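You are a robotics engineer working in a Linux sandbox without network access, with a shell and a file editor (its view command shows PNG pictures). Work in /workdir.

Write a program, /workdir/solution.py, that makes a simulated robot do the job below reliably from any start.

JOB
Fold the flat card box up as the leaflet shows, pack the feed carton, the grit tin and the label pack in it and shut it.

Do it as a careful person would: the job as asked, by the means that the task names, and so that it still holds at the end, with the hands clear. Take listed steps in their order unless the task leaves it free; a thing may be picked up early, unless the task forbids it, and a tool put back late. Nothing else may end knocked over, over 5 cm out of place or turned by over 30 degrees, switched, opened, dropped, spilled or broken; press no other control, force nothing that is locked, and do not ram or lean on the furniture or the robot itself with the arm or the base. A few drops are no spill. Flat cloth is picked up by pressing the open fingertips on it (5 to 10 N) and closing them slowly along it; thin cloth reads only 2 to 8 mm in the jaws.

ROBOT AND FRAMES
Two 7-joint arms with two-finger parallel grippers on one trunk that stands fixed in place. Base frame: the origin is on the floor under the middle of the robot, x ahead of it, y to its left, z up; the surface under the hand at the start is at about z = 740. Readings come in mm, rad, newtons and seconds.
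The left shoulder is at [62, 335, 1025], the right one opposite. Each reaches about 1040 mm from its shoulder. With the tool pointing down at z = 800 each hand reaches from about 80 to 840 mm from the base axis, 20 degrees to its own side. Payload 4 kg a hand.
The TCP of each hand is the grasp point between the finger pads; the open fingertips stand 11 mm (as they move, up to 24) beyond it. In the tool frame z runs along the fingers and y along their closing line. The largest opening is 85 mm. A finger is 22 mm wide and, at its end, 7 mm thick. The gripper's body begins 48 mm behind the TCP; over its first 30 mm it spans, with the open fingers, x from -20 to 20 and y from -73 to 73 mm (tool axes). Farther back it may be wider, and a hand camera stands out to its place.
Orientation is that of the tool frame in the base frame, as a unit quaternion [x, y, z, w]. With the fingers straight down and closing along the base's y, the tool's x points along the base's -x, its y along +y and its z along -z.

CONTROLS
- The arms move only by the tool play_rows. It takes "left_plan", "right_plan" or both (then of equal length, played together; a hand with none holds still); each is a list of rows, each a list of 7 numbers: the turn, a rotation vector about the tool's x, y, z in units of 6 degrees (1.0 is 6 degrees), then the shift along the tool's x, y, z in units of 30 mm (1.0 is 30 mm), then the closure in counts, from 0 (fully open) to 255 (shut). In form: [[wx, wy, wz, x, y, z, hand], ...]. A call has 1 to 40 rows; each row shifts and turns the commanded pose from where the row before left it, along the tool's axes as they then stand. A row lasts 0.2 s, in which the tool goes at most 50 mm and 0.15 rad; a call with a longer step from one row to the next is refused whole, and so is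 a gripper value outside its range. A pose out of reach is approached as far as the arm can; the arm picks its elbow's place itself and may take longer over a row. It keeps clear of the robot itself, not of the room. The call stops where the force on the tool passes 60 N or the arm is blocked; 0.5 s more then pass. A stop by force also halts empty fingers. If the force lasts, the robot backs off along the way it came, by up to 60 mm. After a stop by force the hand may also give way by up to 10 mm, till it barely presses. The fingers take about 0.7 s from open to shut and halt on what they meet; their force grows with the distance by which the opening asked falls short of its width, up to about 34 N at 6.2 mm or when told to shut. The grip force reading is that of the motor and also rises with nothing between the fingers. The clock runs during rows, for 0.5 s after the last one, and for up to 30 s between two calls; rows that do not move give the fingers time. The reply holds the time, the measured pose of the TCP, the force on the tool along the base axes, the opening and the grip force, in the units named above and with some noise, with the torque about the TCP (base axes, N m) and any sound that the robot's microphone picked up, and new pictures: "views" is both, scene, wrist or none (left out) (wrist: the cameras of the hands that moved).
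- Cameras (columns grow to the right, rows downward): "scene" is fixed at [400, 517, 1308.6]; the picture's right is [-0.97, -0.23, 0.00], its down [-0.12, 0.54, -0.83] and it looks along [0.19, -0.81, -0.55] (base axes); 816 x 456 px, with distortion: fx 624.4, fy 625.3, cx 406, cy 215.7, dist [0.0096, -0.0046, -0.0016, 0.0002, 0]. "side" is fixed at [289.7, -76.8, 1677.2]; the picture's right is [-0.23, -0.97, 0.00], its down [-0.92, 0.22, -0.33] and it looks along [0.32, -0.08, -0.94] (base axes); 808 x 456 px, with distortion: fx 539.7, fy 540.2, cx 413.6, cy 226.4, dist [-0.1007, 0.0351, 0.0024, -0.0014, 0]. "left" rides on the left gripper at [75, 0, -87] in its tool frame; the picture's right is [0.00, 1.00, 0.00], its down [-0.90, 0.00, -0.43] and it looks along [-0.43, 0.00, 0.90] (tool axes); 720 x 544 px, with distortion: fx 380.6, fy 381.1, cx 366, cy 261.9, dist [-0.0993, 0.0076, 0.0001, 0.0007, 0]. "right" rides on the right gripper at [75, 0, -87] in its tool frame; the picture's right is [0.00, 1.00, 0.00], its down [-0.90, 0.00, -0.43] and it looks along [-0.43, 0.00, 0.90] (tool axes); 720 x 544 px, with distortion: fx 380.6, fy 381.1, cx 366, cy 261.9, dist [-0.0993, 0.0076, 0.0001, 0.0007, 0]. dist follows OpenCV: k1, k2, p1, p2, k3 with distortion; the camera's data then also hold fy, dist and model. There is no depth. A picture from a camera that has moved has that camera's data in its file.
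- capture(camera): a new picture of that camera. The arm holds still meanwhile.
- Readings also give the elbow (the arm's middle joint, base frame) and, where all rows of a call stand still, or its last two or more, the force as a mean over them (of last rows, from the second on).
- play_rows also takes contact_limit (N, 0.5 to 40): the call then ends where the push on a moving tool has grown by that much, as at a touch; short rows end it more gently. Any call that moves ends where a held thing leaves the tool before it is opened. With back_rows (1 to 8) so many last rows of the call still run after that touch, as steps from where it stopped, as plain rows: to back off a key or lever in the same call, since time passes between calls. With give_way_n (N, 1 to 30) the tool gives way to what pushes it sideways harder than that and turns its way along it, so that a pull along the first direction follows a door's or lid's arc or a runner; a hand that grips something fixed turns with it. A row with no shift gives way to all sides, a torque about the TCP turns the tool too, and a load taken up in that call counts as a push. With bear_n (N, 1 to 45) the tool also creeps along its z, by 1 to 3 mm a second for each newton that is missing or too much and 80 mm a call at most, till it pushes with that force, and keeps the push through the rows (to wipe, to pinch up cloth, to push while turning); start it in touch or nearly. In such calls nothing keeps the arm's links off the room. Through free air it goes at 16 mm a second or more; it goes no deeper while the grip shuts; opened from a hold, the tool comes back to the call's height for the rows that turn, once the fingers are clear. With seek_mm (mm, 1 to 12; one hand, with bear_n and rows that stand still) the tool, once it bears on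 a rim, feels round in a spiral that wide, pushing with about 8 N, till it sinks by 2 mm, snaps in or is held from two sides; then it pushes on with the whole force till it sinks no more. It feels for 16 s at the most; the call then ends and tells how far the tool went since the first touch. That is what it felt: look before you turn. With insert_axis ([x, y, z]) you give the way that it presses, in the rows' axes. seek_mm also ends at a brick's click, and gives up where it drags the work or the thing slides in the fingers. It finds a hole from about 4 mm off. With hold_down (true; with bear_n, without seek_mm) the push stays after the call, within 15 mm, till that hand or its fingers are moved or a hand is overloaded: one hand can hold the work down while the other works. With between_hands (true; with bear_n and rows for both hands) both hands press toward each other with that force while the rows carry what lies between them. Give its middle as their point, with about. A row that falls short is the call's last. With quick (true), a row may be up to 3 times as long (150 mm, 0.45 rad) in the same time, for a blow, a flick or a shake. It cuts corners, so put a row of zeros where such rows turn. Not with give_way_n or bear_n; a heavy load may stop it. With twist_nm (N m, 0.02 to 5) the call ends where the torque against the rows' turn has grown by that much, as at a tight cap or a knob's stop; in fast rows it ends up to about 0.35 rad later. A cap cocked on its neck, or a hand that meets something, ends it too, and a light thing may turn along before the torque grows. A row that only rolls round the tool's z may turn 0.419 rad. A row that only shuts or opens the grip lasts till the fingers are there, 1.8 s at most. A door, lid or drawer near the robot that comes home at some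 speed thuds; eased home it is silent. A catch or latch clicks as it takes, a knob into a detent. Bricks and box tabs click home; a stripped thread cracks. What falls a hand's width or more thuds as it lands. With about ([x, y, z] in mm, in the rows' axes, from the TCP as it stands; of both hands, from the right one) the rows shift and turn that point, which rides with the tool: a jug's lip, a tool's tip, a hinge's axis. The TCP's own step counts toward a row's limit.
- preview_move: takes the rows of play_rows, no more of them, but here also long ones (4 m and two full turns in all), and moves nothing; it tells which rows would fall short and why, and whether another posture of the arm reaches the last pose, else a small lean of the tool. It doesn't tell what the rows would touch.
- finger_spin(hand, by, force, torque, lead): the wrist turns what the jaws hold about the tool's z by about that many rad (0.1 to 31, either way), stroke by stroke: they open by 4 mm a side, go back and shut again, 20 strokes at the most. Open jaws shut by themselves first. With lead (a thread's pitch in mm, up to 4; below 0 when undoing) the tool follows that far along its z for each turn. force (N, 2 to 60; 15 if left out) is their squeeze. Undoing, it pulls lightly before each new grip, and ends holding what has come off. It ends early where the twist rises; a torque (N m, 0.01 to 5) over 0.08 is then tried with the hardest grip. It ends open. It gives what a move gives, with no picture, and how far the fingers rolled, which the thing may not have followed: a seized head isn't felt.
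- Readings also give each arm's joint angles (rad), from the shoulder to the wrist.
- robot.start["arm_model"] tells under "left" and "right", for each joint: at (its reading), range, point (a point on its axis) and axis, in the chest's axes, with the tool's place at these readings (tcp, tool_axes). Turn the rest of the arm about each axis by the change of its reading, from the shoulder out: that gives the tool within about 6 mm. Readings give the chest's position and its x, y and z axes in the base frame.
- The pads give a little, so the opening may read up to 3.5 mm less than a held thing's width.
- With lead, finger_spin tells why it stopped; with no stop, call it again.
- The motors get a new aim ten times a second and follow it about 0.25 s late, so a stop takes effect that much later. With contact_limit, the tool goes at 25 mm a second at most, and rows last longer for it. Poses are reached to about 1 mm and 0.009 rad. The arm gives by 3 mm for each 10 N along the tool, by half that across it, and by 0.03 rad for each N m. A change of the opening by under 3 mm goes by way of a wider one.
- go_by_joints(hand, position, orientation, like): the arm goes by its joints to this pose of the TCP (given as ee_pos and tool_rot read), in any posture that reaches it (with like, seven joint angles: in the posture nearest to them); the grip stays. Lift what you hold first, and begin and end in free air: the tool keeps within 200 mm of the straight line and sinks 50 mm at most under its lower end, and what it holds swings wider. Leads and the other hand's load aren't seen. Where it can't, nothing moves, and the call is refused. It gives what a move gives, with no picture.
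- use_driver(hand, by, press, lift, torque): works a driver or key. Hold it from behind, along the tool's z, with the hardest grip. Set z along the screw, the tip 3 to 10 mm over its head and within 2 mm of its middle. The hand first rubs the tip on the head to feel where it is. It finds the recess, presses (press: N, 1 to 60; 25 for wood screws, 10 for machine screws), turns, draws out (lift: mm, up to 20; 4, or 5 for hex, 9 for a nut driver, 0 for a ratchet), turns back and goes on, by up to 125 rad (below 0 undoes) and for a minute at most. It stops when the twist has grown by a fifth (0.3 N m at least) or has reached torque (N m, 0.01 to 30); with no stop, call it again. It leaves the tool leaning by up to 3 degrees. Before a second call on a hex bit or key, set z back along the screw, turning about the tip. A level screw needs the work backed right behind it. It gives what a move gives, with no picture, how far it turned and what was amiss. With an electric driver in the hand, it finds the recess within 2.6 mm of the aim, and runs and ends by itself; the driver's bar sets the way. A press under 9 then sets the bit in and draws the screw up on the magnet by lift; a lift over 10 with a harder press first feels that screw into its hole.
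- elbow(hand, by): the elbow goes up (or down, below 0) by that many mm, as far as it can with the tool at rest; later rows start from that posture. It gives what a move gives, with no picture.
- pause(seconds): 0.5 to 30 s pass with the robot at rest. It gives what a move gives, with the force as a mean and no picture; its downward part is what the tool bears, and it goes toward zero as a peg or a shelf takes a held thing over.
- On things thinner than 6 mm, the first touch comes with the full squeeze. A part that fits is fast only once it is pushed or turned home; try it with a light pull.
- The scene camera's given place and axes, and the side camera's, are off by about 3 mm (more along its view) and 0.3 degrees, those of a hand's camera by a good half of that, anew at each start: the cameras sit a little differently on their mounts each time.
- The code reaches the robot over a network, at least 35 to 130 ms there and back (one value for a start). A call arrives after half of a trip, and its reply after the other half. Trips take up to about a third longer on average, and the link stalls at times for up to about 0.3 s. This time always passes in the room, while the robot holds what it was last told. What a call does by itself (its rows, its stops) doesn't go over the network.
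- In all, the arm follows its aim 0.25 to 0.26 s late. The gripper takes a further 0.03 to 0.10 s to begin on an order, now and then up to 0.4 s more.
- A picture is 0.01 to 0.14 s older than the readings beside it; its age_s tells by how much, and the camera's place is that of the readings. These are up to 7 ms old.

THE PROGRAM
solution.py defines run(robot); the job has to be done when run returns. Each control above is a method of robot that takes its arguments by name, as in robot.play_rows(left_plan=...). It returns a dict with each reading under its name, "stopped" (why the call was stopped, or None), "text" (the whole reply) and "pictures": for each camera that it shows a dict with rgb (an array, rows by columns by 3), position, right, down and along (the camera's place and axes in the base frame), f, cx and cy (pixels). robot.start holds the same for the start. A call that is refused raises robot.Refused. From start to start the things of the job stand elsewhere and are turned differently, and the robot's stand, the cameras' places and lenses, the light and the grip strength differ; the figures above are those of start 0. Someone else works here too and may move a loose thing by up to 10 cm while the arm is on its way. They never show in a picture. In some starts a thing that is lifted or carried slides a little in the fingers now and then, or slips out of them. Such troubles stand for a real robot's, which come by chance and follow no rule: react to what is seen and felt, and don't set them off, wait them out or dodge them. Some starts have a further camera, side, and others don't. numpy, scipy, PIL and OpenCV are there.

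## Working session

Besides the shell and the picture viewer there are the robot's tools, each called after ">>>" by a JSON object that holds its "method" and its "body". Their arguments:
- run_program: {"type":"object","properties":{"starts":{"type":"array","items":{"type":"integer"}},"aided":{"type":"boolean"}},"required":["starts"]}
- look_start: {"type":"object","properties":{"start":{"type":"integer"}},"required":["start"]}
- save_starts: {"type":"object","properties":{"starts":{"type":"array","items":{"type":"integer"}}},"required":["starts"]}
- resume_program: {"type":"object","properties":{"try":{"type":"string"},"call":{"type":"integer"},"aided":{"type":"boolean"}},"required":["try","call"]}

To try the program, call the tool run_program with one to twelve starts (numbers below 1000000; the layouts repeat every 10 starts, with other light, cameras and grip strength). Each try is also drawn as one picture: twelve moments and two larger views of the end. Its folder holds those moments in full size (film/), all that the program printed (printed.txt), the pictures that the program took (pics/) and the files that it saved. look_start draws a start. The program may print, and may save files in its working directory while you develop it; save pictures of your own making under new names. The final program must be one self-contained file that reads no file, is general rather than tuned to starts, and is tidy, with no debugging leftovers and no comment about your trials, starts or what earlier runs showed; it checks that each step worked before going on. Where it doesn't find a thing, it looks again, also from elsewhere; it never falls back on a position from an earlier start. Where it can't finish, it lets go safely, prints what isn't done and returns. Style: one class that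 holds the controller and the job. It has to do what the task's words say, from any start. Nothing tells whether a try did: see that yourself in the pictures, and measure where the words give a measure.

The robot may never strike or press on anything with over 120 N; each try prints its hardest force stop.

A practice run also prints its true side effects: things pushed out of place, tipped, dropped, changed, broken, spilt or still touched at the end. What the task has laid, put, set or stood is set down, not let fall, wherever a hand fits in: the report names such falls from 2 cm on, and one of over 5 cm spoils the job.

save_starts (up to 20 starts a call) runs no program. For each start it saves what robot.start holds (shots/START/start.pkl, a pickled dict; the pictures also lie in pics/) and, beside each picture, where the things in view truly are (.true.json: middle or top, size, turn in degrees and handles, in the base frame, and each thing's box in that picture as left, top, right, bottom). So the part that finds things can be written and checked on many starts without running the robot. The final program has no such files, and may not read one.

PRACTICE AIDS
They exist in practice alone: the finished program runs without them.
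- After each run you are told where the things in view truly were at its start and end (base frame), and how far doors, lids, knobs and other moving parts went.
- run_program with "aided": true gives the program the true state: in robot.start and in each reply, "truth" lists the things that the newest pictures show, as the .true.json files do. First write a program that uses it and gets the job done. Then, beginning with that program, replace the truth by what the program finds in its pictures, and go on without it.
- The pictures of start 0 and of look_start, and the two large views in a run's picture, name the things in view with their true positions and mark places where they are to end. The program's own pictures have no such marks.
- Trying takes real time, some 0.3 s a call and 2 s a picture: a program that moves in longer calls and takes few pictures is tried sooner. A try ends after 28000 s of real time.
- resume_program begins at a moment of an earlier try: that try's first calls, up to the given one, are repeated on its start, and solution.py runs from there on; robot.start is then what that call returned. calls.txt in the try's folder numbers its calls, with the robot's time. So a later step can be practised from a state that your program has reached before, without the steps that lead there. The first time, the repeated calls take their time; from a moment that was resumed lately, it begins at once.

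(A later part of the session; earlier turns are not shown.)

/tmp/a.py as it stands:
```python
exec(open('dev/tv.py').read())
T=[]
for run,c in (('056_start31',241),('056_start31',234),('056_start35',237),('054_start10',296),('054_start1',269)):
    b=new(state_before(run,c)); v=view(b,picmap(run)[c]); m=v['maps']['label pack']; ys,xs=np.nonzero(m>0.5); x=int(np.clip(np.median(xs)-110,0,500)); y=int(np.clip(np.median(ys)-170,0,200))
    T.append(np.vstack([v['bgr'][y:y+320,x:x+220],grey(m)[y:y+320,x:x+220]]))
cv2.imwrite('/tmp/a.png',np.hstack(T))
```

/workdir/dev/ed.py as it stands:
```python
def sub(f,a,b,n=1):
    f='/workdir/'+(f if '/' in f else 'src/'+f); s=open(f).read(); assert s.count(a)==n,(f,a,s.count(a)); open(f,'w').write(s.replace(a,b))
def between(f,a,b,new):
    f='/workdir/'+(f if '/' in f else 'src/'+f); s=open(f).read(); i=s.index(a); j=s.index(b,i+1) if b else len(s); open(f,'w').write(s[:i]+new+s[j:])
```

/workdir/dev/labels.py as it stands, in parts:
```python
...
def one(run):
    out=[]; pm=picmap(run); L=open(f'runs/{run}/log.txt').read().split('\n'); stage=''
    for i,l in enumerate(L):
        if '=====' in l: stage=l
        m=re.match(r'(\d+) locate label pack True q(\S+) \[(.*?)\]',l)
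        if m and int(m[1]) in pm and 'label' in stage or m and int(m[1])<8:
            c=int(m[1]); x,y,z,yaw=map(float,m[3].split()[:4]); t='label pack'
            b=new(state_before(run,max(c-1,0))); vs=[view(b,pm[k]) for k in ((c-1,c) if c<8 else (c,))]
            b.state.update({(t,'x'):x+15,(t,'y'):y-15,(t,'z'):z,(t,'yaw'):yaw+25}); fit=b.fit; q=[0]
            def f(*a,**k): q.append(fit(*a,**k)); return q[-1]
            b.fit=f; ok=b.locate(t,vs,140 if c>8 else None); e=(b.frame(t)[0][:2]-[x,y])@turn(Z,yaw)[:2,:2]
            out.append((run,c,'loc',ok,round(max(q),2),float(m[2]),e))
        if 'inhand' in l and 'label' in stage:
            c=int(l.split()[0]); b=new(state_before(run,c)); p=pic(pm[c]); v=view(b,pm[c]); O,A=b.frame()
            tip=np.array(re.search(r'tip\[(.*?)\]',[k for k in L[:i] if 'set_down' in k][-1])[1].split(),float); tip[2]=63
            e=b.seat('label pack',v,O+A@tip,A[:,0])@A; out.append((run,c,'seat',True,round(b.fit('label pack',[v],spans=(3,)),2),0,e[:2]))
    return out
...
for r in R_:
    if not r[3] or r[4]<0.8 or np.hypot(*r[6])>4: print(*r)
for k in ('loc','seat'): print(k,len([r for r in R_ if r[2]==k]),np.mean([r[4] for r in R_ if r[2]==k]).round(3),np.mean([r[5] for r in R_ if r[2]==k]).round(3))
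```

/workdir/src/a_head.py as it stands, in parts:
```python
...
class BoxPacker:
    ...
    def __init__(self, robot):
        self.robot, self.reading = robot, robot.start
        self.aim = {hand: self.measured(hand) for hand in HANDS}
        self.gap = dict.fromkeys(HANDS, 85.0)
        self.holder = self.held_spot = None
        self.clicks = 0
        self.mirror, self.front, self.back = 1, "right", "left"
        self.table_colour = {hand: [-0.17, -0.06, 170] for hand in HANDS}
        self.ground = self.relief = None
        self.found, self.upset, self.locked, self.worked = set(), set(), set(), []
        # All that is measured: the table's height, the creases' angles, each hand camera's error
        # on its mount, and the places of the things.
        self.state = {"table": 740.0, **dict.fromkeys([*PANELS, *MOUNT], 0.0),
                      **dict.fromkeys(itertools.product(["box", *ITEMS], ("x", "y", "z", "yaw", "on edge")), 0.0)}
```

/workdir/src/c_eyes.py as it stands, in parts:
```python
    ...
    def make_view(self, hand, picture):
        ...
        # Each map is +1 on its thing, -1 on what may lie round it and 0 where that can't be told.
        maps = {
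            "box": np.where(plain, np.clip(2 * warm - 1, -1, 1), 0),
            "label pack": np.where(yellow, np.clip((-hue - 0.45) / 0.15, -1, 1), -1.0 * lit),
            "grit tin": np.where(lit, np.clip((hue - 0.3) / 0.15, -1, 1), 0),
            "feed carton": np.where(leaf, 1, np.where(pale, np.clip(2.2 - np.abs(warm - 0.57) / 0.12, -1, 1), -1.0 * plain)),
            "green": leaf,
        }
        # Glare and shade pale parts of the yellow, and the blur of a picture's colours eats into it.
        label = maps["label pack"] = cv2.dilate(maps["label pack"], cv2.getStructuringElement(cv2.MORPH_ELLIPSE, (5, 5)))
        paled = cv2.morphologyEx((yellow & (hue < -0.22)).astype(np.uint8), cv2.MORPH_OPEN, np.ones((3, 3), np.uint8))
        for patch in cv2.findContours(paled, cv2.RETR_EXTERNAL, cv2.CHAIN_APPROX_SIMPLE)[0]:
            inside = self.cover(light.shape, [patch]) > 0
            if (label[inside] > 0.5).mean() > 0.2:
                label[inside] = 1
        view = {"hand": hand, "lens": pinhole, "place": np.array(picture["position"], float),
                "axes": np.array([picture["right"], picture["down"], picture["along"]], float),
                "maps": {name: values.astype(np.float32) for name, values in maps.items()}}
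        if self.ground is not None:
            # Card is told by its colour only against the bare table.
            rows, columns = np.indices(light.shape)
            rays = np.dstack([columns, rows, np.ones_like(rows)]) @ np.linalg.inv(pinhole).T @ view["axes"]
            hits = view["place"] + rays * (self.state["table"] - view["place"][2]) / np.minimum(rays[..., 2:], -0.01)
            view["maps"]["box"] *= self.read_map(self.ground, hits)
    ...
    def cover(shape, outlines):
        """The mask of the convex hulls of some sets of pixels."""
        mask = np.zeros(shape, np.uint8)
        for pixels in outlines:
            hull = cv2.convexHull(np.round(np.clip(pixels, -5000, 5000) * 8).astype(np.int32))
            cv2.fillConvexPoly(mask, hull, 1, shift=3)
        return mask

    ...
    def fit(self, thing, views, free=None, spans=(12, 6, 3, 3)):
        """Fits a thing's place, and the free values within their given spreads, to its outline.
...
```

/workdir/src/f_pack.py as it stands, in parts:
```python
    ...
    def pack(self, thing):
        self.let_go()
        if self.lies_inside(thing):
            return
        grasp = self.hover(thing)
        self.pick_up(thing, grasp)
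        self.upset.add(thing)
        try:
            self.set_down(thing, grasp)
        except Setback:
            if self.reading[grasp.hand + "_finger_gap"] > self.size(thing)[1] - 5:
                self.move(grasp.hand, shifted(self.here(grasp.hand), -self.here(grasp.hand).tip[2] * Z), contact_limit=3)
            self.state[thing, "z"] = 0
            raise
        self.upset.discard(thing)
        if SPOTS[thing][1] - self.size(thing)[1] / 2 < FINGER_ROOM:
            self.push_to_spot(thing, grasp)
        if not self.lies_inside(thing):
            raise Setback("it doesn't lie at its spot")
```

View /tmp/a.png

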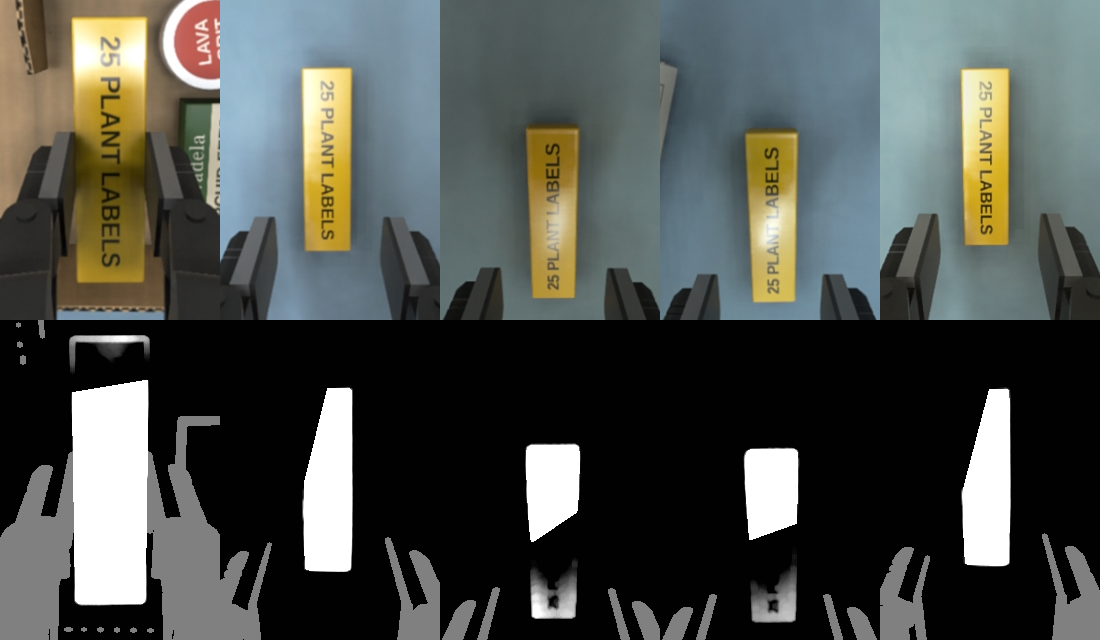

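```bash
cd /workdir; python3 - <<'E'
exec(open('dev/ed.py').read())
between('c_eyes.py','        # Glare and shade pale','        view = {"hand"','''        # Glare pales yellow and may cut it in two, and the blur of a picture's colours eats into it.
        label = maps["label pack"] = cv2.dilate(maps["label pack"], cv2.getStructuringElement(cv2.MORPH_ELLIPSE, (5, 5)))
        paled = cv2.morphologyEx((yellow & (hue < -0.22)).astype(np.uint8), cv2.MORPH_OPEN, np.ones((4, 4), np.uint8))
        count, groups = cv2.connectedComponents(cv2.dilate(paled, np.ones((55, 55), np.uint8)))
        for group in range(1, count):
            inside = self.cover(light.shape, [np.argwhere(groups * paled == group)[:, ::-1]]) > 0
            if (label[inside] > 0.5).mean() > 0.2:
                label[inside] = 1
''')
sub('dev/labels.py',"round(b.fit('label pack',[v],spans=(3,)),2)","round(max(q),2)")
sub('dev/labels.py',"tip[2]=63\n","tip[2]=63; fit=b.fit; q=[0]\n            def f(*a,**k): q.append(fit(*a,**k)); return q[-1]\n            b.fit=f\n")
sub('dev/labels.py',"r[4]<0.8 or","r[4]<(0.85 if r[2]=='loc' else 0.6) or")
sub('dev/labels.py',"Pool(6)","Pool(2)")
E
python3 dev/labels.py 053 054 056; python3 /tmp/a.py
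```

```text
053_start1 223 loc True 0.78 0.66 [0.6 0.2]
053_start2 271 seat True 0.57 0 [ 2.6 -2.2]
053_start4 243 loc True 0.84 0.86 [2.2 1.5]
053_start8 264 loc True 0.82 0.64 [1.  2.4]
053_start9 262 loc True 0.82 0.62 [-1.8  2.5]
054_start1 269 loc True 0.74 0.84 [-0.4  0.4]
054_start13 331 seat True 0.52 0 [0. 0.]
056_start21 6 loc True 0.79 1.0 [3.3 0.4]
056_start21 240 loc True 0.76 0.78 [-0.   0.4]
056_start30 291 seat True 0.53 0 [0. 0.]
056_start31 234 loc True 0.76 0.99 [-0.4  0.2]
056_start31 253 loc True 0.77 0.65 [-0.3 -0.3]
056_start31 275 seat True 0.54 0 [0. 0.]
056_start32 298 seat True 0.56 0 [ 1.9 -2. ]
056_start33 264 seat True 0.51 0 [0. 0.]
056_start37 285 seat True 0.56 0 [ 2.1 -0.7]
loc 100 0.969 0.961
seat 31 0.726 0.0
```

View /tmp/a.png

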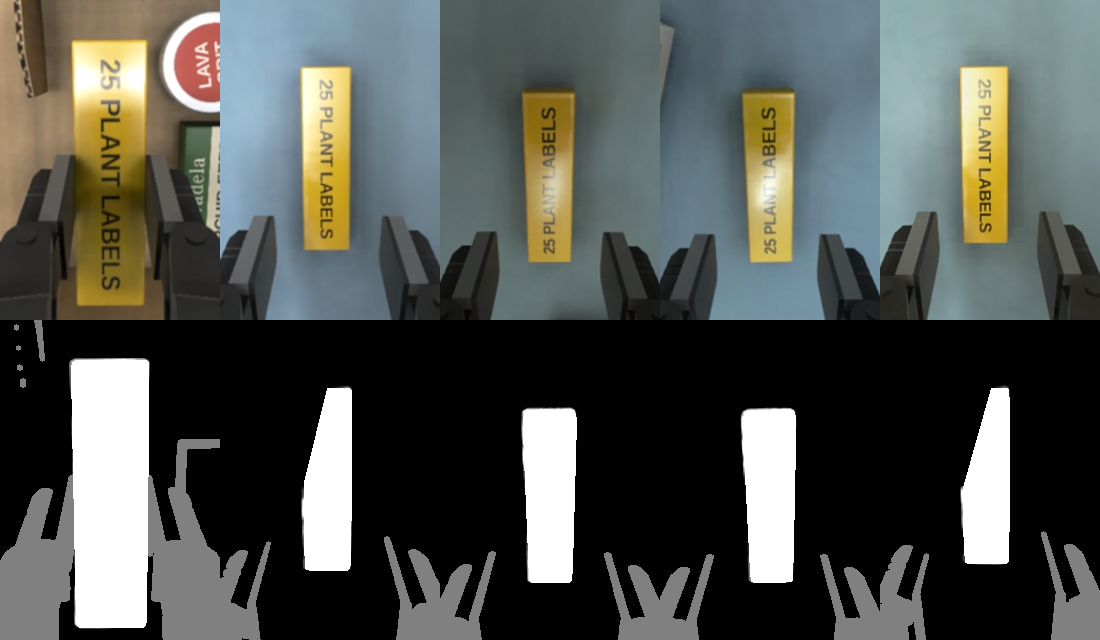

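```bash
cd /workdir; python3 - <<'E'
exec(open('dev/ed.py').read())
sub('f_pack.py','''        self.upset.discard(thing)
''','')
for f in ('a_head.py','d_look.py','f_pack.py'):
    s=open('src/'+f).read().replace('self.upset','self.handled'); open('src/'+f,'w').write(s)
E
python3 dev/mock.py 0 9 2>&1 | tail -12; python3 build.py
```

```text
   packing the label pack {'right': [268.0, 679.0]}
   raising the lid {'right': [268.0, 369.0]}
   shutting the lid {'right': [268.0, 419.0]}
The box is folded, packed and shut.
   calls 217 t 543
layout 9
      place front wall [530. -28. 168.] 0.4
      feed carton Grasp(hand='left', spin=0, pitch=0, roll=0) [ 144.5 -126.8    1.5]
      grit tin Grasp(hand='right', spin=345, pitch=0, roll=0) [130.4 -18.    1.5]
      label pack Grasp(hand='right', spin=0, pitch=0, roll=0) [199.4 111.9   1.5]
The box is folded, packed and shut.
   calls 210 t 520
1404 lines
```

>>> {"method": "run_program", "body": {"starts": [40,41,42,43,44,45,46,47,48,49,50,59]}}

```text
start 40: the program ran to its end; ended at 705 s after 322 calls; force stops 0; side effects: none; picture: runs/057_start40/film.png
truly, at the start (base frame, mm): flat card box middle [523.0, -253.0, 741.0], turned -3.0 degrees; feed carton middle [643.0, 52.0, 749.0], turned 148.0 degrees; flat card box inside top [523.0, -252.0, 743.0], turned -3.0 degrees; grit tin middle [704.0, -104.0, 749.0], turned -10.0 degrees; label pack middle [714.0, -266.0, 749.0], turned -71.0 degrees; flat card box inner wall middle [515.0, -405.0, 741.0], turned to 0.0 degrees (shut 90.0, open 0.0); flat card box wall top middle [517.0, -377.0, 741.0], turned to -0.0 degrees (shut 90.0, open 0.0); flat card box front wall middle [518.0, -349.0, 741.0], turned to -0.0 degrees (shut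 90.0, open 0.0); flat card box lid flap middle [536.0, 20.0, 741.0], turned to 0.0 degrees (shut 90.0, open 0.0); flat card box left front ear middle [412.0, -345.0, 741.0], turned to -0.0 degrees (shut 90.0, open 0.0); flat card box left lid wing middle [437.0, -58.0, 741.0], turned to 0.0 degrees (shut 90.0, open 0.0); flat card box right front ear middle [624.0, -356.0, 741.0], turned to -0.0 degrees (shut 90.0, open 0.0); flat card box lid middle [532.0, -66.0, 741.0], turned to -0.0 degrees (shut 90.0, open 0.0); flat card box left side middle [417.0, -248.0, 741.0], turned to -0.0 degrees (shut 90.0, open 0.0); flat card box right side middle [629.0, -258.0, 741.0], turned to -0.0 degrees (shut 90.0, open 0.0); flat card box right lid wing middle [627.0, -68.0, 741.0], turned to 0.0 degrees (shut 90.0, open 0.0)
truly, at the end (base frame, mm): flat card box middle [441.0, -159.0, 741.0], turned -12.0 degrees; feed carton middle [408.0, -181.0, 752.0], turned 168.0 degrees; flat card box inside top [441.0, -158.0, 743.0], turned -12.0 degrees; grit tin middle [479.0, -188.0, 752.0], turned -54.0 degrees; label pack middle [447.0, -131.0, 752.0], turned 168.0 degrees; flat card box wall top middle [426.0, -226.0, 791.0], turned to 78.8 degrees (shut 90.0, open 0.0); flat card box left front ear middle [375.0, -215.0, 766.0], turned to 89.6 degrees (shut 90.0, open 0.0); flat card box front wall middle [426.0, -229.0, 766.0], turned to 89.5 degrees (shut 90.0, open 0.0); flat card box inner wall middle [427.0, -223.0, 768.0], turned to 100.2 degrees (shut 90.0, open 0.0); flat card box lid flap middle [428.0, -218.0, 769.0], turned to 86.6 degrees (shut 90.0, open 0.0); flat card box right front ear middle [478.0, -237.0, 766.0], turned to 89.6 degrees (shut 90.0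, open 0.0); flat card box left lid wing middle [366.0, -139.0, 771.0], turned to 90.7 degrees (shut 90.0, open 0.0); flat card box left side middle [361.0, -142.0, 766.0], turned to 89.3 degrees (shut 90.0, open 0.0); flat card box lid middle [442.0, -152.0, 790.0], turned to 93.1 degrees (shut 90.0, open 0.0); red tray middle [478.0, 270.0, 760.0], turned -90.0 degrees; flat card box left back ear middle [402.0, -81.0, 766.0], turned to 89.4 degrees (shut 90.0, open 0.0)
truly, parts that move: flat card box inner wall turns from 90 (shut) to 0 (open) degrees: 0 at the start, 0 to 142.1 on the way, 100.2 at the end; flat card box wall top turns from 90 (shut) to 0 (open) degrees: -0 at the start, -0 to 80.9 on the way, 78.8 at the end; flat card box front wall turns from 90 (shut) to 0 (open) degrees: -0 at the start, -0.1 to 90.6 on the way, 89.5 at the end; flat card box lid flap turns from 90 (shut) to 0 (open) degrees: 0 at the start, 0 to 118.7 on the way, 86.6 at the end; flat card box left front ear turns from 90 (shut) to 0 (open) degrees: -0 at the start, -12.1 to 150.1 on the way, 89.6 at the end; flat card box left lid wing turns from 90 (shut) to 0 (open) degrees: 0 at the start, 0 to 158.3 on the way, 90.7 at the end; flat card box right front ear turns from 90 (shut) to 0 (open) degrees: -0 at the start, -14 to 148.7 on the way, 89.6 at the end; flat card box lid turns from 90 (shut) to 0 (open) degrees: -0 at the start, -0.4 to 93.1 on the way, 93.1 at the end
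The box is folded, packed and shut.
calls 322 t 704.9 cpu 45 wall 1431

start 41: the program ran to its end; ended at 674 s after 293 calls; force stops 0; side effects: none; picture: runs/057_start41/film.png
truly, at the start (base frame, mm): flat card box middle [533.0, -49.0, 741.0], turned 9.0 degrees; feed carton middle [764.0, 108.0, 749.0], turned 61.0 degrees; flat card box inside top [533.0, -47.0, 743.0], turned 9.0 degrees; grit tin middle [709.0, 216.0, 749.0], turned 13.0 degrees; label pack middle [724.0, -26.0, 749.0], turned -91.0 degrees; flat card box lid flap middle [490.0, 221.0, 741.0], turned to 0.0 degrees (shut 90.0, open 0.0); red tray middle [540.0, 465.0, 760.0], turned -90.0 degrees; flat card box right lid wing middle [597.0, 154.0, 741.0], turned to 0.0 degrees (shut 90.0, open 0.0); flat card box lid middle [504.0, 136.0, 741.0], turned to -0.0 degrees (shut 90.0, open 0.0); flat card box left front ear middle [444.0, -162.0, 741.0], turned to -0.0 degrees (shut 90.0, open 0.0); flat card box left side middle [428.0, -66.0, 741.0], turned to -0.0 degrees (shut 90.0, open 0.0); flat card box front wall middle [549.0, -144.0, 741.0], turned to -0.0 degrees (shut 90.0, open 0.0); flat card box left lid wing middle [409.0, 124.0, 741.0], turned to 0.0 degrees (shut 90.0, open 0.0); flat card box wall top middle [553.0, -171.0, 741.0], turned to -0.0 degrees (shut 90.0, open 0.0); flat card box inner wall middle [557.0, -199.0, 741.0], turned to 0.0 degrees (shut 90.0, open 0.0); flat card box left back ear middle [413.0, 29.0, 741.0], turned to 0.0 degrees (shut 90.0, open 0.0)
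truly, at the end (base frame, mm): flat card box middle [520.0, -50.0, 741.0], turned -1.0 degrees; feed carton middle [492.0, -80.0, 752.0], turned -1.0 degrees; flat card box inside top [520.0, -48.0, 743.0], turned -1.0 degrees; grit tin middle [561.0, -74.0, 752.0], turned 7.0 degrees; label pack middle [522.0, -18.0, 752.0], turned 180.0 degrees; flat card box wall top middle [519.0, -119.0, 791.0], turned to 78.0 degrees (shut 90.0, open 0.0); flat card box left front ear middle [467.0, -118.0, 766.0], turned to 89.6 degrees (shut 90.0, open 0.0); flat card box front wall middle [519.0, -122.0, 766.0], turned to 89.5 degrees (shut 90.0, open 0.0); flat card box lid flap middle [519.0, -110.0, 772.0], turned to 87.7 degrees (shut 90.0, open 0.0); flat card box inner wall middle [519.0, -115.0, 768.0], turned to 101.0 degrees (shut 90.0, open 0.0); flat card box right front ear middle [572.0, -119.0, 766.0], turned to 89.6 degrees (shut 90.0, open 0.0); flat card box lid middle [520.0, -43.0, 791.0], turned to 91.9 degrees (shut 90.0, open 0.0); flat card box left lid wing middle [444.0, -45.0, 773.0], turned to 93.5 degrees (shut 90.0, open 0.0); flat card box left side middle [438.0, -49.0, 766.0], turned to 89.3 degrees (shut 90.0, open 0.0); flat card box left back ear middle [466.0, 19.0, 766.0], turned to 89.4 degrees (shut 90.0, open 0.0); flat card box back wall middle [521.0, 23.0, 766.0], turned to 87.4 degrees (shut 90.0, open 0.0)
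truly, parts that move: flat card box lid flap turns from 90 (shut) to 0 (open) degrees: 0 at the start, 0 to 120.9 on the way, 87.7 at the end; flat card box right lid wing turns from 90 (shut) to 0 (open) degrees: 0 at the start, 0 to 164.8 on the way, 94 at the end; flat card box lid turns from 90 (shut) to 0 (open) degrees: -0 at the start, -0.3 to 91.9 on the way, 91.9 at the end; flat card box left front ear turns from 90 (shut) to 0 (open) degrees: -0 at the start, -38.9 to 151.1 on the way, 89.6 at the end; flat card box left side turns from 90 (shut) to 0 (open) degrees: -0 at the start, -0 to 149.2 on the way, 89.3 at the end; flat card box front wall turns from 90 (shut) to 0 (open) degrees: -0 at the start, -0.2 to 90.6 on the way, 89.5 at the end; flat card box left lid wing turns from 90 (shut) to 0 (open) degrees: 0 at the start, 0 to 163.2 on the way, 93.5 at the end; flat card box wall top turns from 90 (shut) to 0 (open) degrees: -0 at the start, -0 to 80 on the way, 78 at the end
The box is folded, packed and shut.
calls 293 t 674.0 cpu 53 wall 1398

start 42: the program ran to its end; ended at 703 s after 307 calls; force stops 0; side effects: none; picture: runs/057_start42/film.png
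truly, at the start (base frame, mm): flat card box middle [658.0, -100.0, 741.0], turned -178.0 degrees; feed carton middle [669.0, 166.0, 749.0], turned 99.0 degrees; flat card box inside top [658.0, -102.0, 743.0], turned -178.0 degrees; grit tin middle [774.0, 182.0, 749.0], turned 176.0 degrees; label pack middle [832.0, 28.0, 749.0], turned 89.0 degrees; flat card box right side middle [551.0, -103.0, 741.0], turned to -0.0 degrees (shut 90.0, open 0.0); flat card box right back ear middle [555.0, -199.0, 741.0], turned to 0.0 degrees (shut 90.0, open 0.0); flat card box inner wall middle [653.0, 51.0, 741.0], turned to 0.0 degrees (shut 90.0, open 0.0); flat card box right front ear middle [549.0, -6.0, 741.0], turned to -0.0 degrees (shut 90.0, open 0.0); flat card box right lid wing middle [568.0, -293.0, 741.0], turned to 0.0 degrees (shut 90.0, open 0.0); flat card box wall top middle [654.0, 24.0, 741.0], turned to -0.0 degrees (shut 90.0, open 0.0); red tray middle [640.0, 465.0, 760.0], turned -90.0 degrees; flat card box back wall middle [660.0, -196.0, 741.0], turned to -0.0 degrees (shut 90.0, open 0.0); flat card box front wall middle [655.0, -4.0, 741.0], turned to -0.0 degrees (shut 90.0, open 0.0); flat card box lid middle [663.0, -287.0, 741.0], turned to 0.0 degrees (shut 90.0, open 0.0); flat card box left front ear middle [761.0, 1.0, 741.0], turned to -0.0 degrees (shut 90.0, open 0.0)
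truly, at the end (base frame, mm): flat card box middle [551.0, -51.0, 741.0], turned -163.0 degrees; feed carton middle [517.0, -33.0, 752.0], turned 17.0 degrees; flat card box inside top [552.0, -53.0, 743.0], turned -163.0 degrees; grit tin middle [586.0, -18.0, 752.0], turned 177.0 degrees; label pack middle [558.0, -81.0, 752.0], turned 15.0 degrees; flat card box wall top middle [530.0, 14.0, 791.0], turned to 78.2 degrees (shut 90.0, open 0.0); flat card box right front ear middle [480.0, -2.0, 766.0], turned to 89.6 degrees (shut 90.0, open 0.0); flat card box front wall middle [530.0, 17.0, 766.0], turned to 89.5 degrees (shut 90.0, open 0.0); flat card box inner wall middle [532.0, 11.0, 768.0], turned to 100.8 degrees (shut 90.0, open 0.0); flat card box lid flap middle [533.0, 6.0, 770.0], turned to 87.0 degrees (shut 90.0, open 0.0); flat card box left front ear middle [581.0, 30.0, 766.0], turned to 89.6 degrees (shut 90.0, open 0.0); flat card box right lid wing middle [479.0, -78.0, 772.0], turned to 90.9 degrees (shut 90.0, open 0.0); flat card box lid middle [553.0, -58.0, 790.0], turned to 92.7 degrees (shut 90.0, open 0.0); flat card box right side middle [473.0, -76.0, 766.0], turned to 89.2 degrees (shut 90.0, open 0.0); flat card box right back ear middle [520.0, -133.0, 766.0], turned to 89.7 degrees (shut 90.0, open 0.0); flat card box back wall middle [573.0, -120.0, 766.0], turned to 87.4 degrees (shut 90.0, open 0.0)
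truly, parts that move: flat card box right side turns from 90 (shut) to 0 (open) degrees: -0 at the start, -0 to 142.6 on the way, 89.2 at the end; flat card box right back ear turns from 90 (shut) to 0 (open) degrees: 0 at the start, -18.4 to 172 on the way, 89.7 at the end; flat card box inner wall turns from 90 (shut) to 0 (open) degrees: 0 at the start, 0 to 141.6 on the way, 100.8 at the end; flat card box right front ear turns from 90 (shut) to 0 (open) degrees: -0 at the start, -18.4 to 149.8 on the way, 89.6 at the end; flat card box right lid wing turns from 90 (shut) to 0 (open) degrees: 0 at the start, 0 to 158.5 on the way, 90.9 at the end; flat card box wall top turns from 90 (shut) to 0 (open) degrees: -0 at the start, -0 to 80.1 on the way, 78.2 at the end; flat card box back wall turns from 90 (shut) to 0 (open) degrees: -0 at the start, -0.9 to 90.7 on the way, 87.4 at the end; flat card box front wall turns from 90 (shut) to 0 (open) degrees: -0 at the start, -0.2 to 90.5 on the way, 89.5 at the end
The box is folded, packed and shut.
calls 307 t 702.9 cpu 46 wall 1401

start 43: the program ran to its end; ended at 741 s after 336 calls; force stops 0; side effects: none; picture: runs/057_start43/film.png
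truly, at the start (base frame, mm): flat card box middle [645.0, -249.0, 741.0], turned -176.0 degrees; feed carton middle [709.0, 132.0, 749.0], turned 33.0 degrees; flat card box inside top [645.0, -250.0, 743.0], turned -176.0 degrees; grit tin middle [650.0, 24.0, 749.0], turned 1.0 degrees; label pack middle [797.0, -161.0, 749.0], turned 92.0 degrees; flat card box right side middle [539.0, -255.0, 741.0], turned to -0.0 degrees (shut 90.0, open 0.0); flat card box right back ear middle [545.0, -351.0, 741.0], turned to 0.0 degrees (shut 90.0, open 0.0); flat card box right front ear middle [533.0, -158.0, 741.0], turned to -0.0 degrees (shut 90.0, open 0.0); flat card box right lid wing middle [562.0, -445.0, 741.0], turned to 0.0 degrees (shut 90.0, open 0.0); flat card box back wall middle [651.0, -345.0, 741.0], turned to -0.0 degrees (shut 90.0, open 0.0); flat card box front wall middle [639.0, -153.0, 741.0], turned to -0.0 degrees (shut 90.0, open 0.0); flat card box wall top middle [637.0, -125.0, 741.0], turned to -0.0 degrees (shut 90.0, open 0.0); flat card box inner wall middle [636.0, -97.0, 741.0], turned to 0.0 degrees (shut 90.0, open 0.0); flat card box lid middle [657.0, -436.0, 741.0], turned to 0.0 degrees (shut 90.0, open 0.0); red tray middle [540.0, 365.0, 760.0], turned -90.0 degrees; flat card box left side middle [751.0, -242.0, 741.0], turned to -0.0 degrees (shut 90.0, open 0.0)
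truly, at the end (base frame, mm): flat card box middle [533.0, -153.0, 741.0], turned -163.0 degrees; feed carton middle [499.0, -133.0, 752.0], turned 17.0 degrees; flat card box inside top [533.0, -155.0, 743.0], turned -163.0 degrees; grit tin middle [566.0, -120.0, 752.0], turned 1.0 degrees; label pack middle [541.0, -184.0, 752.0], turned 18.0 degrees; flat card box wall top middle [512.0, -88.0, 791.0], turned to 78.6 degrees (shut 90.0, open 0.0); flat card box right front ear middle [462.0, -104.0, 766.0], turned to 89.6 degrees (shut 90.0, open 0.0); flat card box front wall middle [511.0, -85.0, 766.0], turned to 89.5 degrees (shut 90.0, open 0.0); flat card box inner wall middle [513.0, -91.0, 768.0], turned to 100.4 degrees (shut 90.0, open 0.0); flat card box lid flap middle [515.0, -96.0, 770.0], turned to 86.9 degrees (shut 90.0, open 0.0); flat card box left front ear middle [562.0, -72.0, 766.0], turned to 89.6 degrees (shut 90.0, open 0.0); flat card box right lid wing middle [460.0, -180.0, 772.0], turned to 89.0 degrees (shut 90.0, open 0.0); flat card box lid middle [535.0, -160.0, 790.0], turned to 92.7 degrees (shut 90.0, open 0.0); flat card box right side middle [455.0, -178.0, 766.0], turned to 89.3 degrees (shut 90.0, open 0.0); flat card box right back ear middle [501.0, -234.0, 766.0], turned to 90.0 degrees (shut 90.0, open 0.0); flat card box back wall middle [555.0, -222.0, 766.0], turned to 87.5 degrees (shut 90.0, open 0.0)
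truly, parts that move: flat card box right side turns from 90 (shut) to 0 (open) degrees: -0 at the start, -0 to 141.3 on the way, 89.3 at the end; flat card box right back ear turns from 90 (shut) to 0 (open) degrees: 0 at the start, -14.1 to 172 on the way, 90 at the end; flat card box right front ear turns from 90 (shut) to 0 (open) degrees: -0 at the start, -14.1 to 150.2 on the way, 89.6 at the end; flat card box right lid wing turns from 90 (shut) to 0 (open) degrees: 0 at the start, 0 to 155.4 on the way, 89 at the end; flat card box back wall turns from 90 (shut) to 0 (open) degrees: -0 at the start, -0.2 to 90.6 on the way, 87.5 at the end; flat card box front wall turns from 90 (shut) to 0 (open) degrees: -0 at the start, -0.2 to 92 on the way, 89.5 at the end; flat card box wall top turns from 90 (shut) to 0 (open) degrees: -0 at the start, -0.9 to 80.1 on the way, 78.6 at the end; flat card box inner wall turns from 90 (shut) to 0 (open) degrees: 0 at the start, 0 to 147.3 on the way, 100.4 at the end
Setback in packing the grit tin: the fingers came down on something
  at call 256
The box is folded, packed and shut.
calls 336 t 740.5 cpu 48 wall 1423

start 44: the program ran to its end; ended at 655 s after 289 calls; force stops 0; side effects: none; picture: runs/057_start44/film.png
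truly, at the start (base frame, mm): flat card box middle [608.0, -63.0, 741.0], turned 13.0 degrees; feed carton middle [746.0, 172.0, 749.0], turned 88.0 degrees; flat card box inside top [608.0, -62.0, 743.0], turned 13.0 degrees; grit tin middle [782.0, -36.0, 749.0], turned -80.0 degrees; label pack middle [676.0, -314.0, 749.0], turned -167.0 degrees; flat card box lid flap middle [547.0, 203.0, 741.0], turned to 0.0 degrees (shut 90.0, open 0.0); flat card box lid middle [566.0, 119.0, 741.0], turned to -0.0 degrees (shut 90.0, open 0.0); flat card box left lid wing middle [473.0, 101.0, 741.0], turned to 0.0 degrees (shut 90.0, open 0.0); flat card box right lid wing middle [659.0, 144.0, 741.0], turned to 0.0 degrees (shut 90.0, open 0.0); red tray middle [540.0, 415.0, 760.0], turned -90.0 degrees; flat card box back wall middle [587.0, 30.0, 741.0], turned to -0.0 degrees (shut 90.0, open 0.0); flat card box left back ear middle [484.0, 6.0, 741.0], turned to 0.0 degrees (shut 90.0, open 0.0); flat card box left front ear middle [527.0, -182.0, 741.0], turned to -0.0 degrees (shut 90.0, open 0.0); flat card box right back ear middle [690.0, 54.0, 741.0], turned to 0.0 degrees (shut 90.0, open 0.0); flat card box inner wall middle [643.0, -211.0, 741.0], turned to 0.0 degrees (shut 90.0, open 0.0); flat card box wall top middle [636.0, -184.0, 741.0], turned to -0.0 degrees (shut 90.0, open 0.0)
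truly, at the end (base frame, mm): flat card box middle [532.0, -90.0, 741.0], turned 0.0 degrees; feed carton middle [505.0, -118.0, 752.0], turned 0.0 degrees; flat card box inside top [532.0, -89.0, 743.0], turned 0.0 degrees; grit tin middle [573.0, -109.0, 752.0], turned -98.0 degrees; label pack middle [534.0, -60.0, 752.0], turned -180.0 degrees; flat card box wall top middle [532.0, -159.0, 791.0], turned to 78.8 degrees (shut 90.0, open 0.0); flat card box left front ear middle [479.0, -159.0, 766.0], turned to 89.6 degrees (shut 90.0, open 0.0); flat card box front wall middle [532.0, -162.0, 766.0], turned to 89.5 degrees (shut 90.0, open 0.0); flat card box inner wall middle [532.0, -155.0, 768.0], turned to 100.2 degrees (shut 90.0, open 0.0); flat card box lid flap middle [532.0, -151.0, 770.0], turned to 86.8 degrees (shut 90.0, open 0.0); flat card box right front ear middle [584.0, -159.0, 766.0], turned to 89.6 degrees (shut 90.0, open 0.0); flat card box left lid wing middle [455.0, -86.0, 772.0], turned to 91.1 degrees (shut 90.0, open 0.0); flat card box left side middle [450.0, -91.0, 766.0], turned to 89.3 degrees (shut 90.0, open 0.0); flat card box lid middle [532.0, -83.0, 790.0], turned to 92.9 degrees (shut 90.0, open 0.0); flat card box left back ear middle [477.0, -22.0, 766.0], turned to 89.5 degrees (shut 90.0, open 0.0); flat card box back wall middle [532.0, -18.0, 766.0], turned to 87.5 degrees (shut 90.0, open 0.0)
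truly, parts that move: flat card box lid flap turns from 90 (shut) to 0 (open) degrees: 0 at the start, 0 to 118.8 on the way, 86.8 at the end; flat card box lid turns from 90 (shut) to 0 (open) degrees: -0 at the start, -0.3 to 92.9 on the way, 92.9 at the end; flat card box left lid wing turns from 90 (shut) to 0 (open) degrees: 0 at the start, 0 to 159.3 on the way, 91.1 at the end; flat card box right lid wing turns from 90 (shut) to 0 (open) degrees: 0 at the start, 0 to 160.3 on the way, 91.7 at the end; flat card box back wall turns from 90 (shut) to 0 (open) degrees: -0 at the start, -0.8 to 90.6 on the way, 87.5 at the end; flat card box left back ear turns from 90 (shut) to 0 (open) degrees: 0 at the start, -20.2 to 171.8 on the way, 89.5 at the end; flat card box left front ear turns from 90 (shut) to 0 (open) degrees: -0 at the start, -20.2 to 150.1 on the way, 89.6 at the end; flat card box right back ear turns from 90 (shut) to 0 (open) degrees: 0 at the start, -8.1 to 172 on the way, 89.5 at the end
The box is folded, packed and shut.
calls 289 t 654.4 cpu 42 wall 1342

start 45: the program ran to its end; ended at 689 s after 307 calls; force stops 0; side effects: none; picture: runs/057_start45/film.png
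truly, at the start (base frame, mm): flat card box middle [512.0, -74.0, 741.0], turned -18.0 degrees; feed carton middle [727.0, 192.0, 749.0], turned 67.0 degrees; flat card box inside top [513.0, -72.0, 743.0], turned -18.0 degrees; grit tin middle [739.0, 83.0, 749.0], turned -93.0 degrees; label pack middle [630.0, -259.0, 749.0], turned -81.0 degrees; flat card box lid flap middle [599.0, 186.0, 741.0], turned to 0.0 degrees (shut 90.0, open 0.0); flat card box left lid wing middle [482.0, 137.0, 741.0], turned to 0.0 degrees (shut 90.0, open 0.0); flat card box lid middle [571.0, 104.0, 741.0], turned to -0.0 degrees (shut 90.0, open 0.0); red tray middle [490.0, 415.0, 760.0], turned -90.0 degrees; flat card box inner wall middle [464.0, -218.0, 741.0], turned to 0.0 degrees (shut 90.0, open 0.0); flat card box wall top middle [473.0, -191.0, 741.0], turned to -0.0 degrees (shut 90.0, open 0.0); flat card box front wall middle [482.0, -165.0, 741.0], turned to -0.0 degrees (shut 90.0, open 0.0); flat card box left back ear middle [442.0, 51.0, 741.0], turned to 0.0 degrees (shut 90.0, open 0.0); flat card box right lid wing middle [663.0, 77.0, 741.0], turned to 0.0 degrees (shut 90.0, open 0.0); flat card box right front ear middle [582.0, -200.0, 741.0], turned to -0.0 degrees (shut 90.0, open 0.0); flat card box back wall middle [543.0, 18.0, 741.0], turned to -0.0 degrees (shut 90.0, open 0.0)
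truly, at the end (base frame, mm): flat card box middle [533.0, -73.0, 741.0], turned -6.0 degrees; feed carton middle [504.0, -100.0, 752.0], turned -6.0 degrees; flat card box inside top [533.0, -71.0, 743.0], turned -6.0 degrees; grit tin middle [575.0, -97.0, 752.0], turned -99.0 degrees; label pack middle [536.0, -41.0, 752.0], turned -6.0 degrees; flat card box wall top middle [526.0, -141.0, 791.0], turned to 79.0 degrees (shut 90.0, open 0.0); flat card box left front ear middle [474.0, -136.0, 766.0], turned to 89.6 degrees (shut 90.0, open 0.0); flat card box front wall middle [526.0, -144.0, 766.0], turned to 89.5 degrees (shut 90.0, open 0.0); flat card box inner wall middle [527.0, -137.0, 768.0], turned to 100.0 degrees (shut 90.0, open 0.0); flat card box lid flap middle [527.0, -133.0, 769.0], turned to 86.8 degrees (shut 90.0, open 0.0); flat card box right front ear middle [579.0, -146.0, 766.0], turned to 89.6 degrees (shut 90.0, open 0.0); flat card box left lid wing middle [457.0, -61.0, 771.0], turned to 91.3 degrees (shut 90.0, open 0.0); flat card box lid middle [534.0, -66.0, 790.0], turned to 93.0 degrees (shut 90.0, open 0.0); flat card box left side middle [452.0, -65.0, 766.0], turned to 89.3 degrees (shut 90.0, open 0.0); flat card box left back ear middle [486.0, 1.0, 766.0], turned to 89.4 degrees (shut 90.0, open 0.0); flat card box back wall middle [540.0, -1.0, 766.0], turned to 87.8 degrees (shut 90.0, open 0.0)
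truly, parts that move: flat card box lid flap turns from 90 (shut) to 0 (open) degrees: 0 at the start, 0 to 120.2 on the way, 86.8 at the end; flat card box left lid wing turns from 90 (shut) to 0 (open) degrees: 0 at the start, 0 to 159.1 on the way, 91.3 at the end; flat card box lid turns from 90 (shut) to 0 (open) degrees: -0 at the start, -0.5 to 93 on the way, 93 at the end; flat card box inner wall turns from 90 (shut) to 0 (open) degrees: 0 at the start, 0 to 145.8 on the way, 100 at the end; flat card box wall top turns from 90 (shut) to 0 (open) degrees: -0 at the start, -0.1 to 80.6 on the way, 79 at the end; flat card box front wall turns from 90 (shut) to 0 (open) degrees: -0 at the start, -0.2 to 90.6 on the way, 89.5 at the end; flat card box left back ear turns from 90 (shut) to 0 (open) degrees: 0 at the start, -21.9 to 172 on the way, 89.4 at the end; flat card box right lid wing turns from 90 (shut) to 0 (open) degrees: 0 at the start, 0 to 160.2 on the way, 91.7 at the end
Setback in packing the feed carton: stopped in row 8 (left hand): the held thing left the tool; the commanded pose is now the measured one
  at call 210
The box is folded, packed and shut.
calls 307 t 689.4 cpu 47 wall 1337

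start 46: the program ran to its end; ended at 794 s after 361 calls; force stops 0; side effects: none; picture: runs/057_start46/film.png
truly, at the start (base frame, mm): flat card box middle [601.0, 90.0, 741.0], turned 172.0 degrees; feed carton middle [792.0, 202.0, 749.0], turned -114.0 degrees; flat card box inside top [601.0, 88.0, 743.0], turned 172.0 degrees; grit tin middle [810.0, -68.0, 749.0], turned -93.0 degrees; label pack middle [732.0, -230.0, 749.0], turned -55.0 degrees; flat card box lid flap middle [561.0, -181.0, 741.0], turned to 0.0 degrees (shut 90.0, open 0.0); flat card box right front ear middle [511.0, 202.0, 741.0], turned to -0.0 degrees (shut 90.0, open 0.0); flat card box lid middle [574.0, -96.0, 741.0], turned to 0.0 degrees (shut 90.0, open 0.0); flat card box right lid wing middle [479.0, -85.0, 741.0], turned to 0.0 degrees (shut 90.0, open 0.0); flat card box right side middle [496.0, 105.0, 741.0], turned to -0.0 degrees (shut 90.0, open 0.0); flat card box front wall middle [615.0, 185.0, 741.0], turned to -0.0 degrees (shut 90.0, open 0.0); flat card box wall top middle [620.0, 212.0, 741.0], turned to -0.0 degrees (shut 90.0, open 0.0); flat card box inner wall middle [624.0, 240.0, 741.0], turned to 0.0 degrees (shut 90.0, open 0.0); flat card box left lid wing middle [668.0, -113.0, 741.0], turned to 0.0 degrees (shut 90.0, open 0.0); flat card box back wall middle [587.0, -6.0, 741.0], turned to -0.0 degrees (shut 90.0, open 0.0); flat card box right back ear middle [483.0, 10.0, 741.0], turned to 0.0 degrees (shut 90.0, open 0.0)
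truly, at the end (base frame, mm): flat card box middle [519.0, -78.0, 741.0], turned -168.0 degrees; feed carton middle [486.0, -57.0, 752.0], turned -168.0 degrees; flat card box inside top [520.0, -80.0, 743.0], turned -168.0 degrees; grit tin middle [557.0, -52.0, 752.0], turned -96.0 degrees; label pack middle [526.0, -108.0, 752.0], turned 11.0 degrees; flat card box wall top middle [505.0, -11.0, 791.0], turned to 78.5 degrees (shut 90.0, open 0.0); flat card box right front ear middle [454.0, -22.0, 766.0], turned to 89.6 degrees (shut 90.0, open 0.0); flat card box front wall middle [505.0, -8.0, 766.0], turned to 89.5 degrees (shut 90.0, open 0.0); flat card box lid flap middle [507.0, -19.0, 772.0], turned to 87.8 degrees (shut 90.0, open 0.0); flat card box inner wall middle [506.0, -15.0, 768.0], turned to 100.5 degrees (shut 90.0, open 0.0); flat card box left front ear middle [557.0, -1.0, 766.0], turned to 89.6 degrees (shut 90.0, open 0.0); flat card box right lid wing middle [446.0, -98.0, 773.0], turned to 92.0 degrees (shut 90.0, open 0.0); flat card box lid middle [521.0, -85.0, 791.0], turned to 91.8 degrees (shut 90.0, open 0.0); flat card box right side middle [439.0, -95.0, 766.0], turned to 89.5 degrees (shut 90.0, open 0.0); flat card box right back ear middle [481.0, -157.0, 766.0], turned to 89.4 degrees (shut 90.0, open 0.0); flat card box back wall middle [534.0, -150.0, 766.0], turned to 87.4 degrees (shut 90.0, open 0.0)
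truly, parts that move: flat card box lid flap turns from 90 (shut) to 0 (open) degrees: 0 at the start, 0 to 122.9 on the way, 87.8 at the end; flat card box right front ear turns from 90 (shut) to 0 (open) degrees: -0 at the start, -18.8 to 150.6 on the way, 89.6 at the end; flat card box lid turns from 90 (shut) to 0 (open) degrees: 0 at the start, -0.3 to 91.9 on the way, 91.8 at the end; flat card box right lid wing turns from 90 (shut) to 0 (open) degrees: 0 at the start, 0 to 160.4 on the way, 92 at the end; flat card box right side turns from 90 (shut) to 0 (open) degrees: -0 at the start, -0 to 142.8 on the way, 89.5 at the end; flat card box front wall turns from 90 (shut) to 0 (open) degrees: -0 at the start, -0.2 to 91 on the way, 89.5 at the end; flat card box wall top turns from 90 (shut) to 0 (open) degrees: -0 at the start, -0.3 to 80.6 on the way, 78.5 at the end; flat card box inner wall turns from 90 (shut) to 0 (open) degrees: 0 at the start, 0 to 148.7 on the way, 100.5 at the end
The box is folded, packed and shut.
calls 361 t 793.9 cpu 51 wall 1519

start 47: the program ran to its end; ended at 715 s after 308 calls; force stops 0; side effects: none; picture: runs/057_start47/film.png
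truly, at the start (base frame, mm): flat card box middle [576.0, -68.0, 741.0], turned 175.0 degrees; feed carton middle [691.0, 177.0, 749.0], turned 178.0 degrees; flat card box inside top [575.0, -70.0, 743.0], turned 175.0 degrees; grit tin middle [774.0, -88.0, 749.0], turned -1.0 degrees; label pack middle [791.0, 111.0, 749.0], turned 71.0 degrees; flat card box right lid wing middle [463.0, -249.0, 741.0], turned to 0.0 degrees (shut 90.0, open 0.0); flat card box right back ear middle [461.0, -153.0, 741.0], turned to 0.0 degrees (shut 90.0, open 0.0); flat card box back wall middle [567.0, -164.0, 741.0], turned to -0.0 degrees (shut 90.0, open 0.0); flat card box lid middle [558.0, -254.0, 741.0], turned to 0.0 degrees (shut 90.0, open 0.0); flat card box lid flap middle [550.0, -340.0, 741.0], turned to 0.0 degrees (shut 90.0, open 0.0); flat card box right side middle [470.0, -58.0, 741.0], turned to -0.0 degrees (shut 90.0, open 0.0); flat card box inner wall middle [590.0, 83.0, 741.0], turned to 0.0 degrees (shut 90.0, open 0.0); flat card box left lid wing middle [653.0, -266.0, 741.0], turned to 0.0 degrees (shut 90.0, open 0.0); flat card box right front ear middle [479.0, 39.0, 741.0], turned to -0.0 degrees (shut 90.0, open 0.0); flat card box wall top middle [587.0, 56.0, 741.0], turned to -0.0 degrees (shut 90.0, open 0.0); flat card box left back ear middle [672.0, -173.0, 741.0], turned to 0.0 degrees (shut 90.0, open 0.0)
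truly, at the end (base frame, mm): flat card box middle [552.0, -106.0, 741.0], turned -162.0 degrees; feed carton middle [518.0, -88.0, 752.0], turned -162.0 degrees; flat card box inside top [552.0, -108.0, 743.0], turned -162.0 degrees; grit tin middle [584.0, -73.0, 752.0], turned 7.0 degrees; label pack middle [560.0, -134.0, 752.0], turned 18.0 degrees; flat card box wall top middle [531.0, -41.0, 791.0], turned to 78.5 degrees (shut 90.0, open 0.0); flat card box right front ear middle [481.0, -57.0, 766.0], turned to 89.6 degrees (shut 90.0, open 0.0); flat card box front wall middle [530.0, -38.0, 766.0], turned to 89.5 degrees (shut 90.0, open 0.0); flat card box lid flap middle [533.0, -49.0, 771.0], turned to 87.5 degrees (shut 90.0, open 0.0); flat card box inner wall middle [532.0, -44.0, 768.0], turned to 100.5 degrees (shut 90.0, open 0.0); flat card box left front ear middle [581.0, -25.0, 766.0], turned to 89.6 degrees (shut 90.0, open 0.0); flat card box right lid wing middle [480.0, -133.0, 772.0], turned to 91.0 degrees (shut 90.0, open 0.0); flat card box lid middle [554.0, -113.0, 791.0], turned to 92.2 degrees (shut 90.0, open 0.0); flat card box right side middle [474.0, -131.0, 766.0], turned to 89.2 degrees (shut 90.0, open 0.0); flat card box right back ear middle [521.0, -188.0, 766.0], turned to 90.1 degrees (shut 90.0, open 0.0); flat card box back wall middle [574.0, -175.0, 766.0], turned to 87.4 degrees (shut 90.0, open 0.0)
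truly, parts that move: flat card box right lid wing turns from 90 (shut) to 0 (open) degrees: 0 at the start, 0 to 158 on the way, 91 at the end; flat card box right back ear turns from 90 (shut) to 0 (open) degrees: 0 at the start, -18.3 to 172 on the way, 90.1 at the end; flat card box back wall turns from 90 (shut) to 0 (open) degrees: -0 at the start, -1.1 to 90.6 on the way, 87.4 at the end; flat card box lid turns from 90 (shut) to 0 (open) degrees: 0 at the start, -0.2 to 92.3 on the way, 92.2 at the end; flat card box lid flap turns from 90 (shut) to 0 (open) degrees: 0 at the start, 0 to 118.7 on the way, 87.5 at the end; flat card box right side turns from 90 (shut) to 0 (open) degrees: -0 at the start, -0 to 142.6 on the way, 89.2 at the end; flat card box inner wall turns from 90 (shut) to 0 (open) degrees: 0 at the start, 0 to 147.5 on the way, 100.5 at the end; flat card box left lid wing turns from 90 (shut) to 0 (open) degrees: 0 at the start, 0 to 159.6 on the way, 91.7 at the end
The box is folded, packed and shut.
calls 308 t 715.0 cpu 48 wall 1401

start 48: the program ran to its end; ended at 665 s after 289 calls; force stops 0; side effects: none; picture: runs/057_start48/film.png
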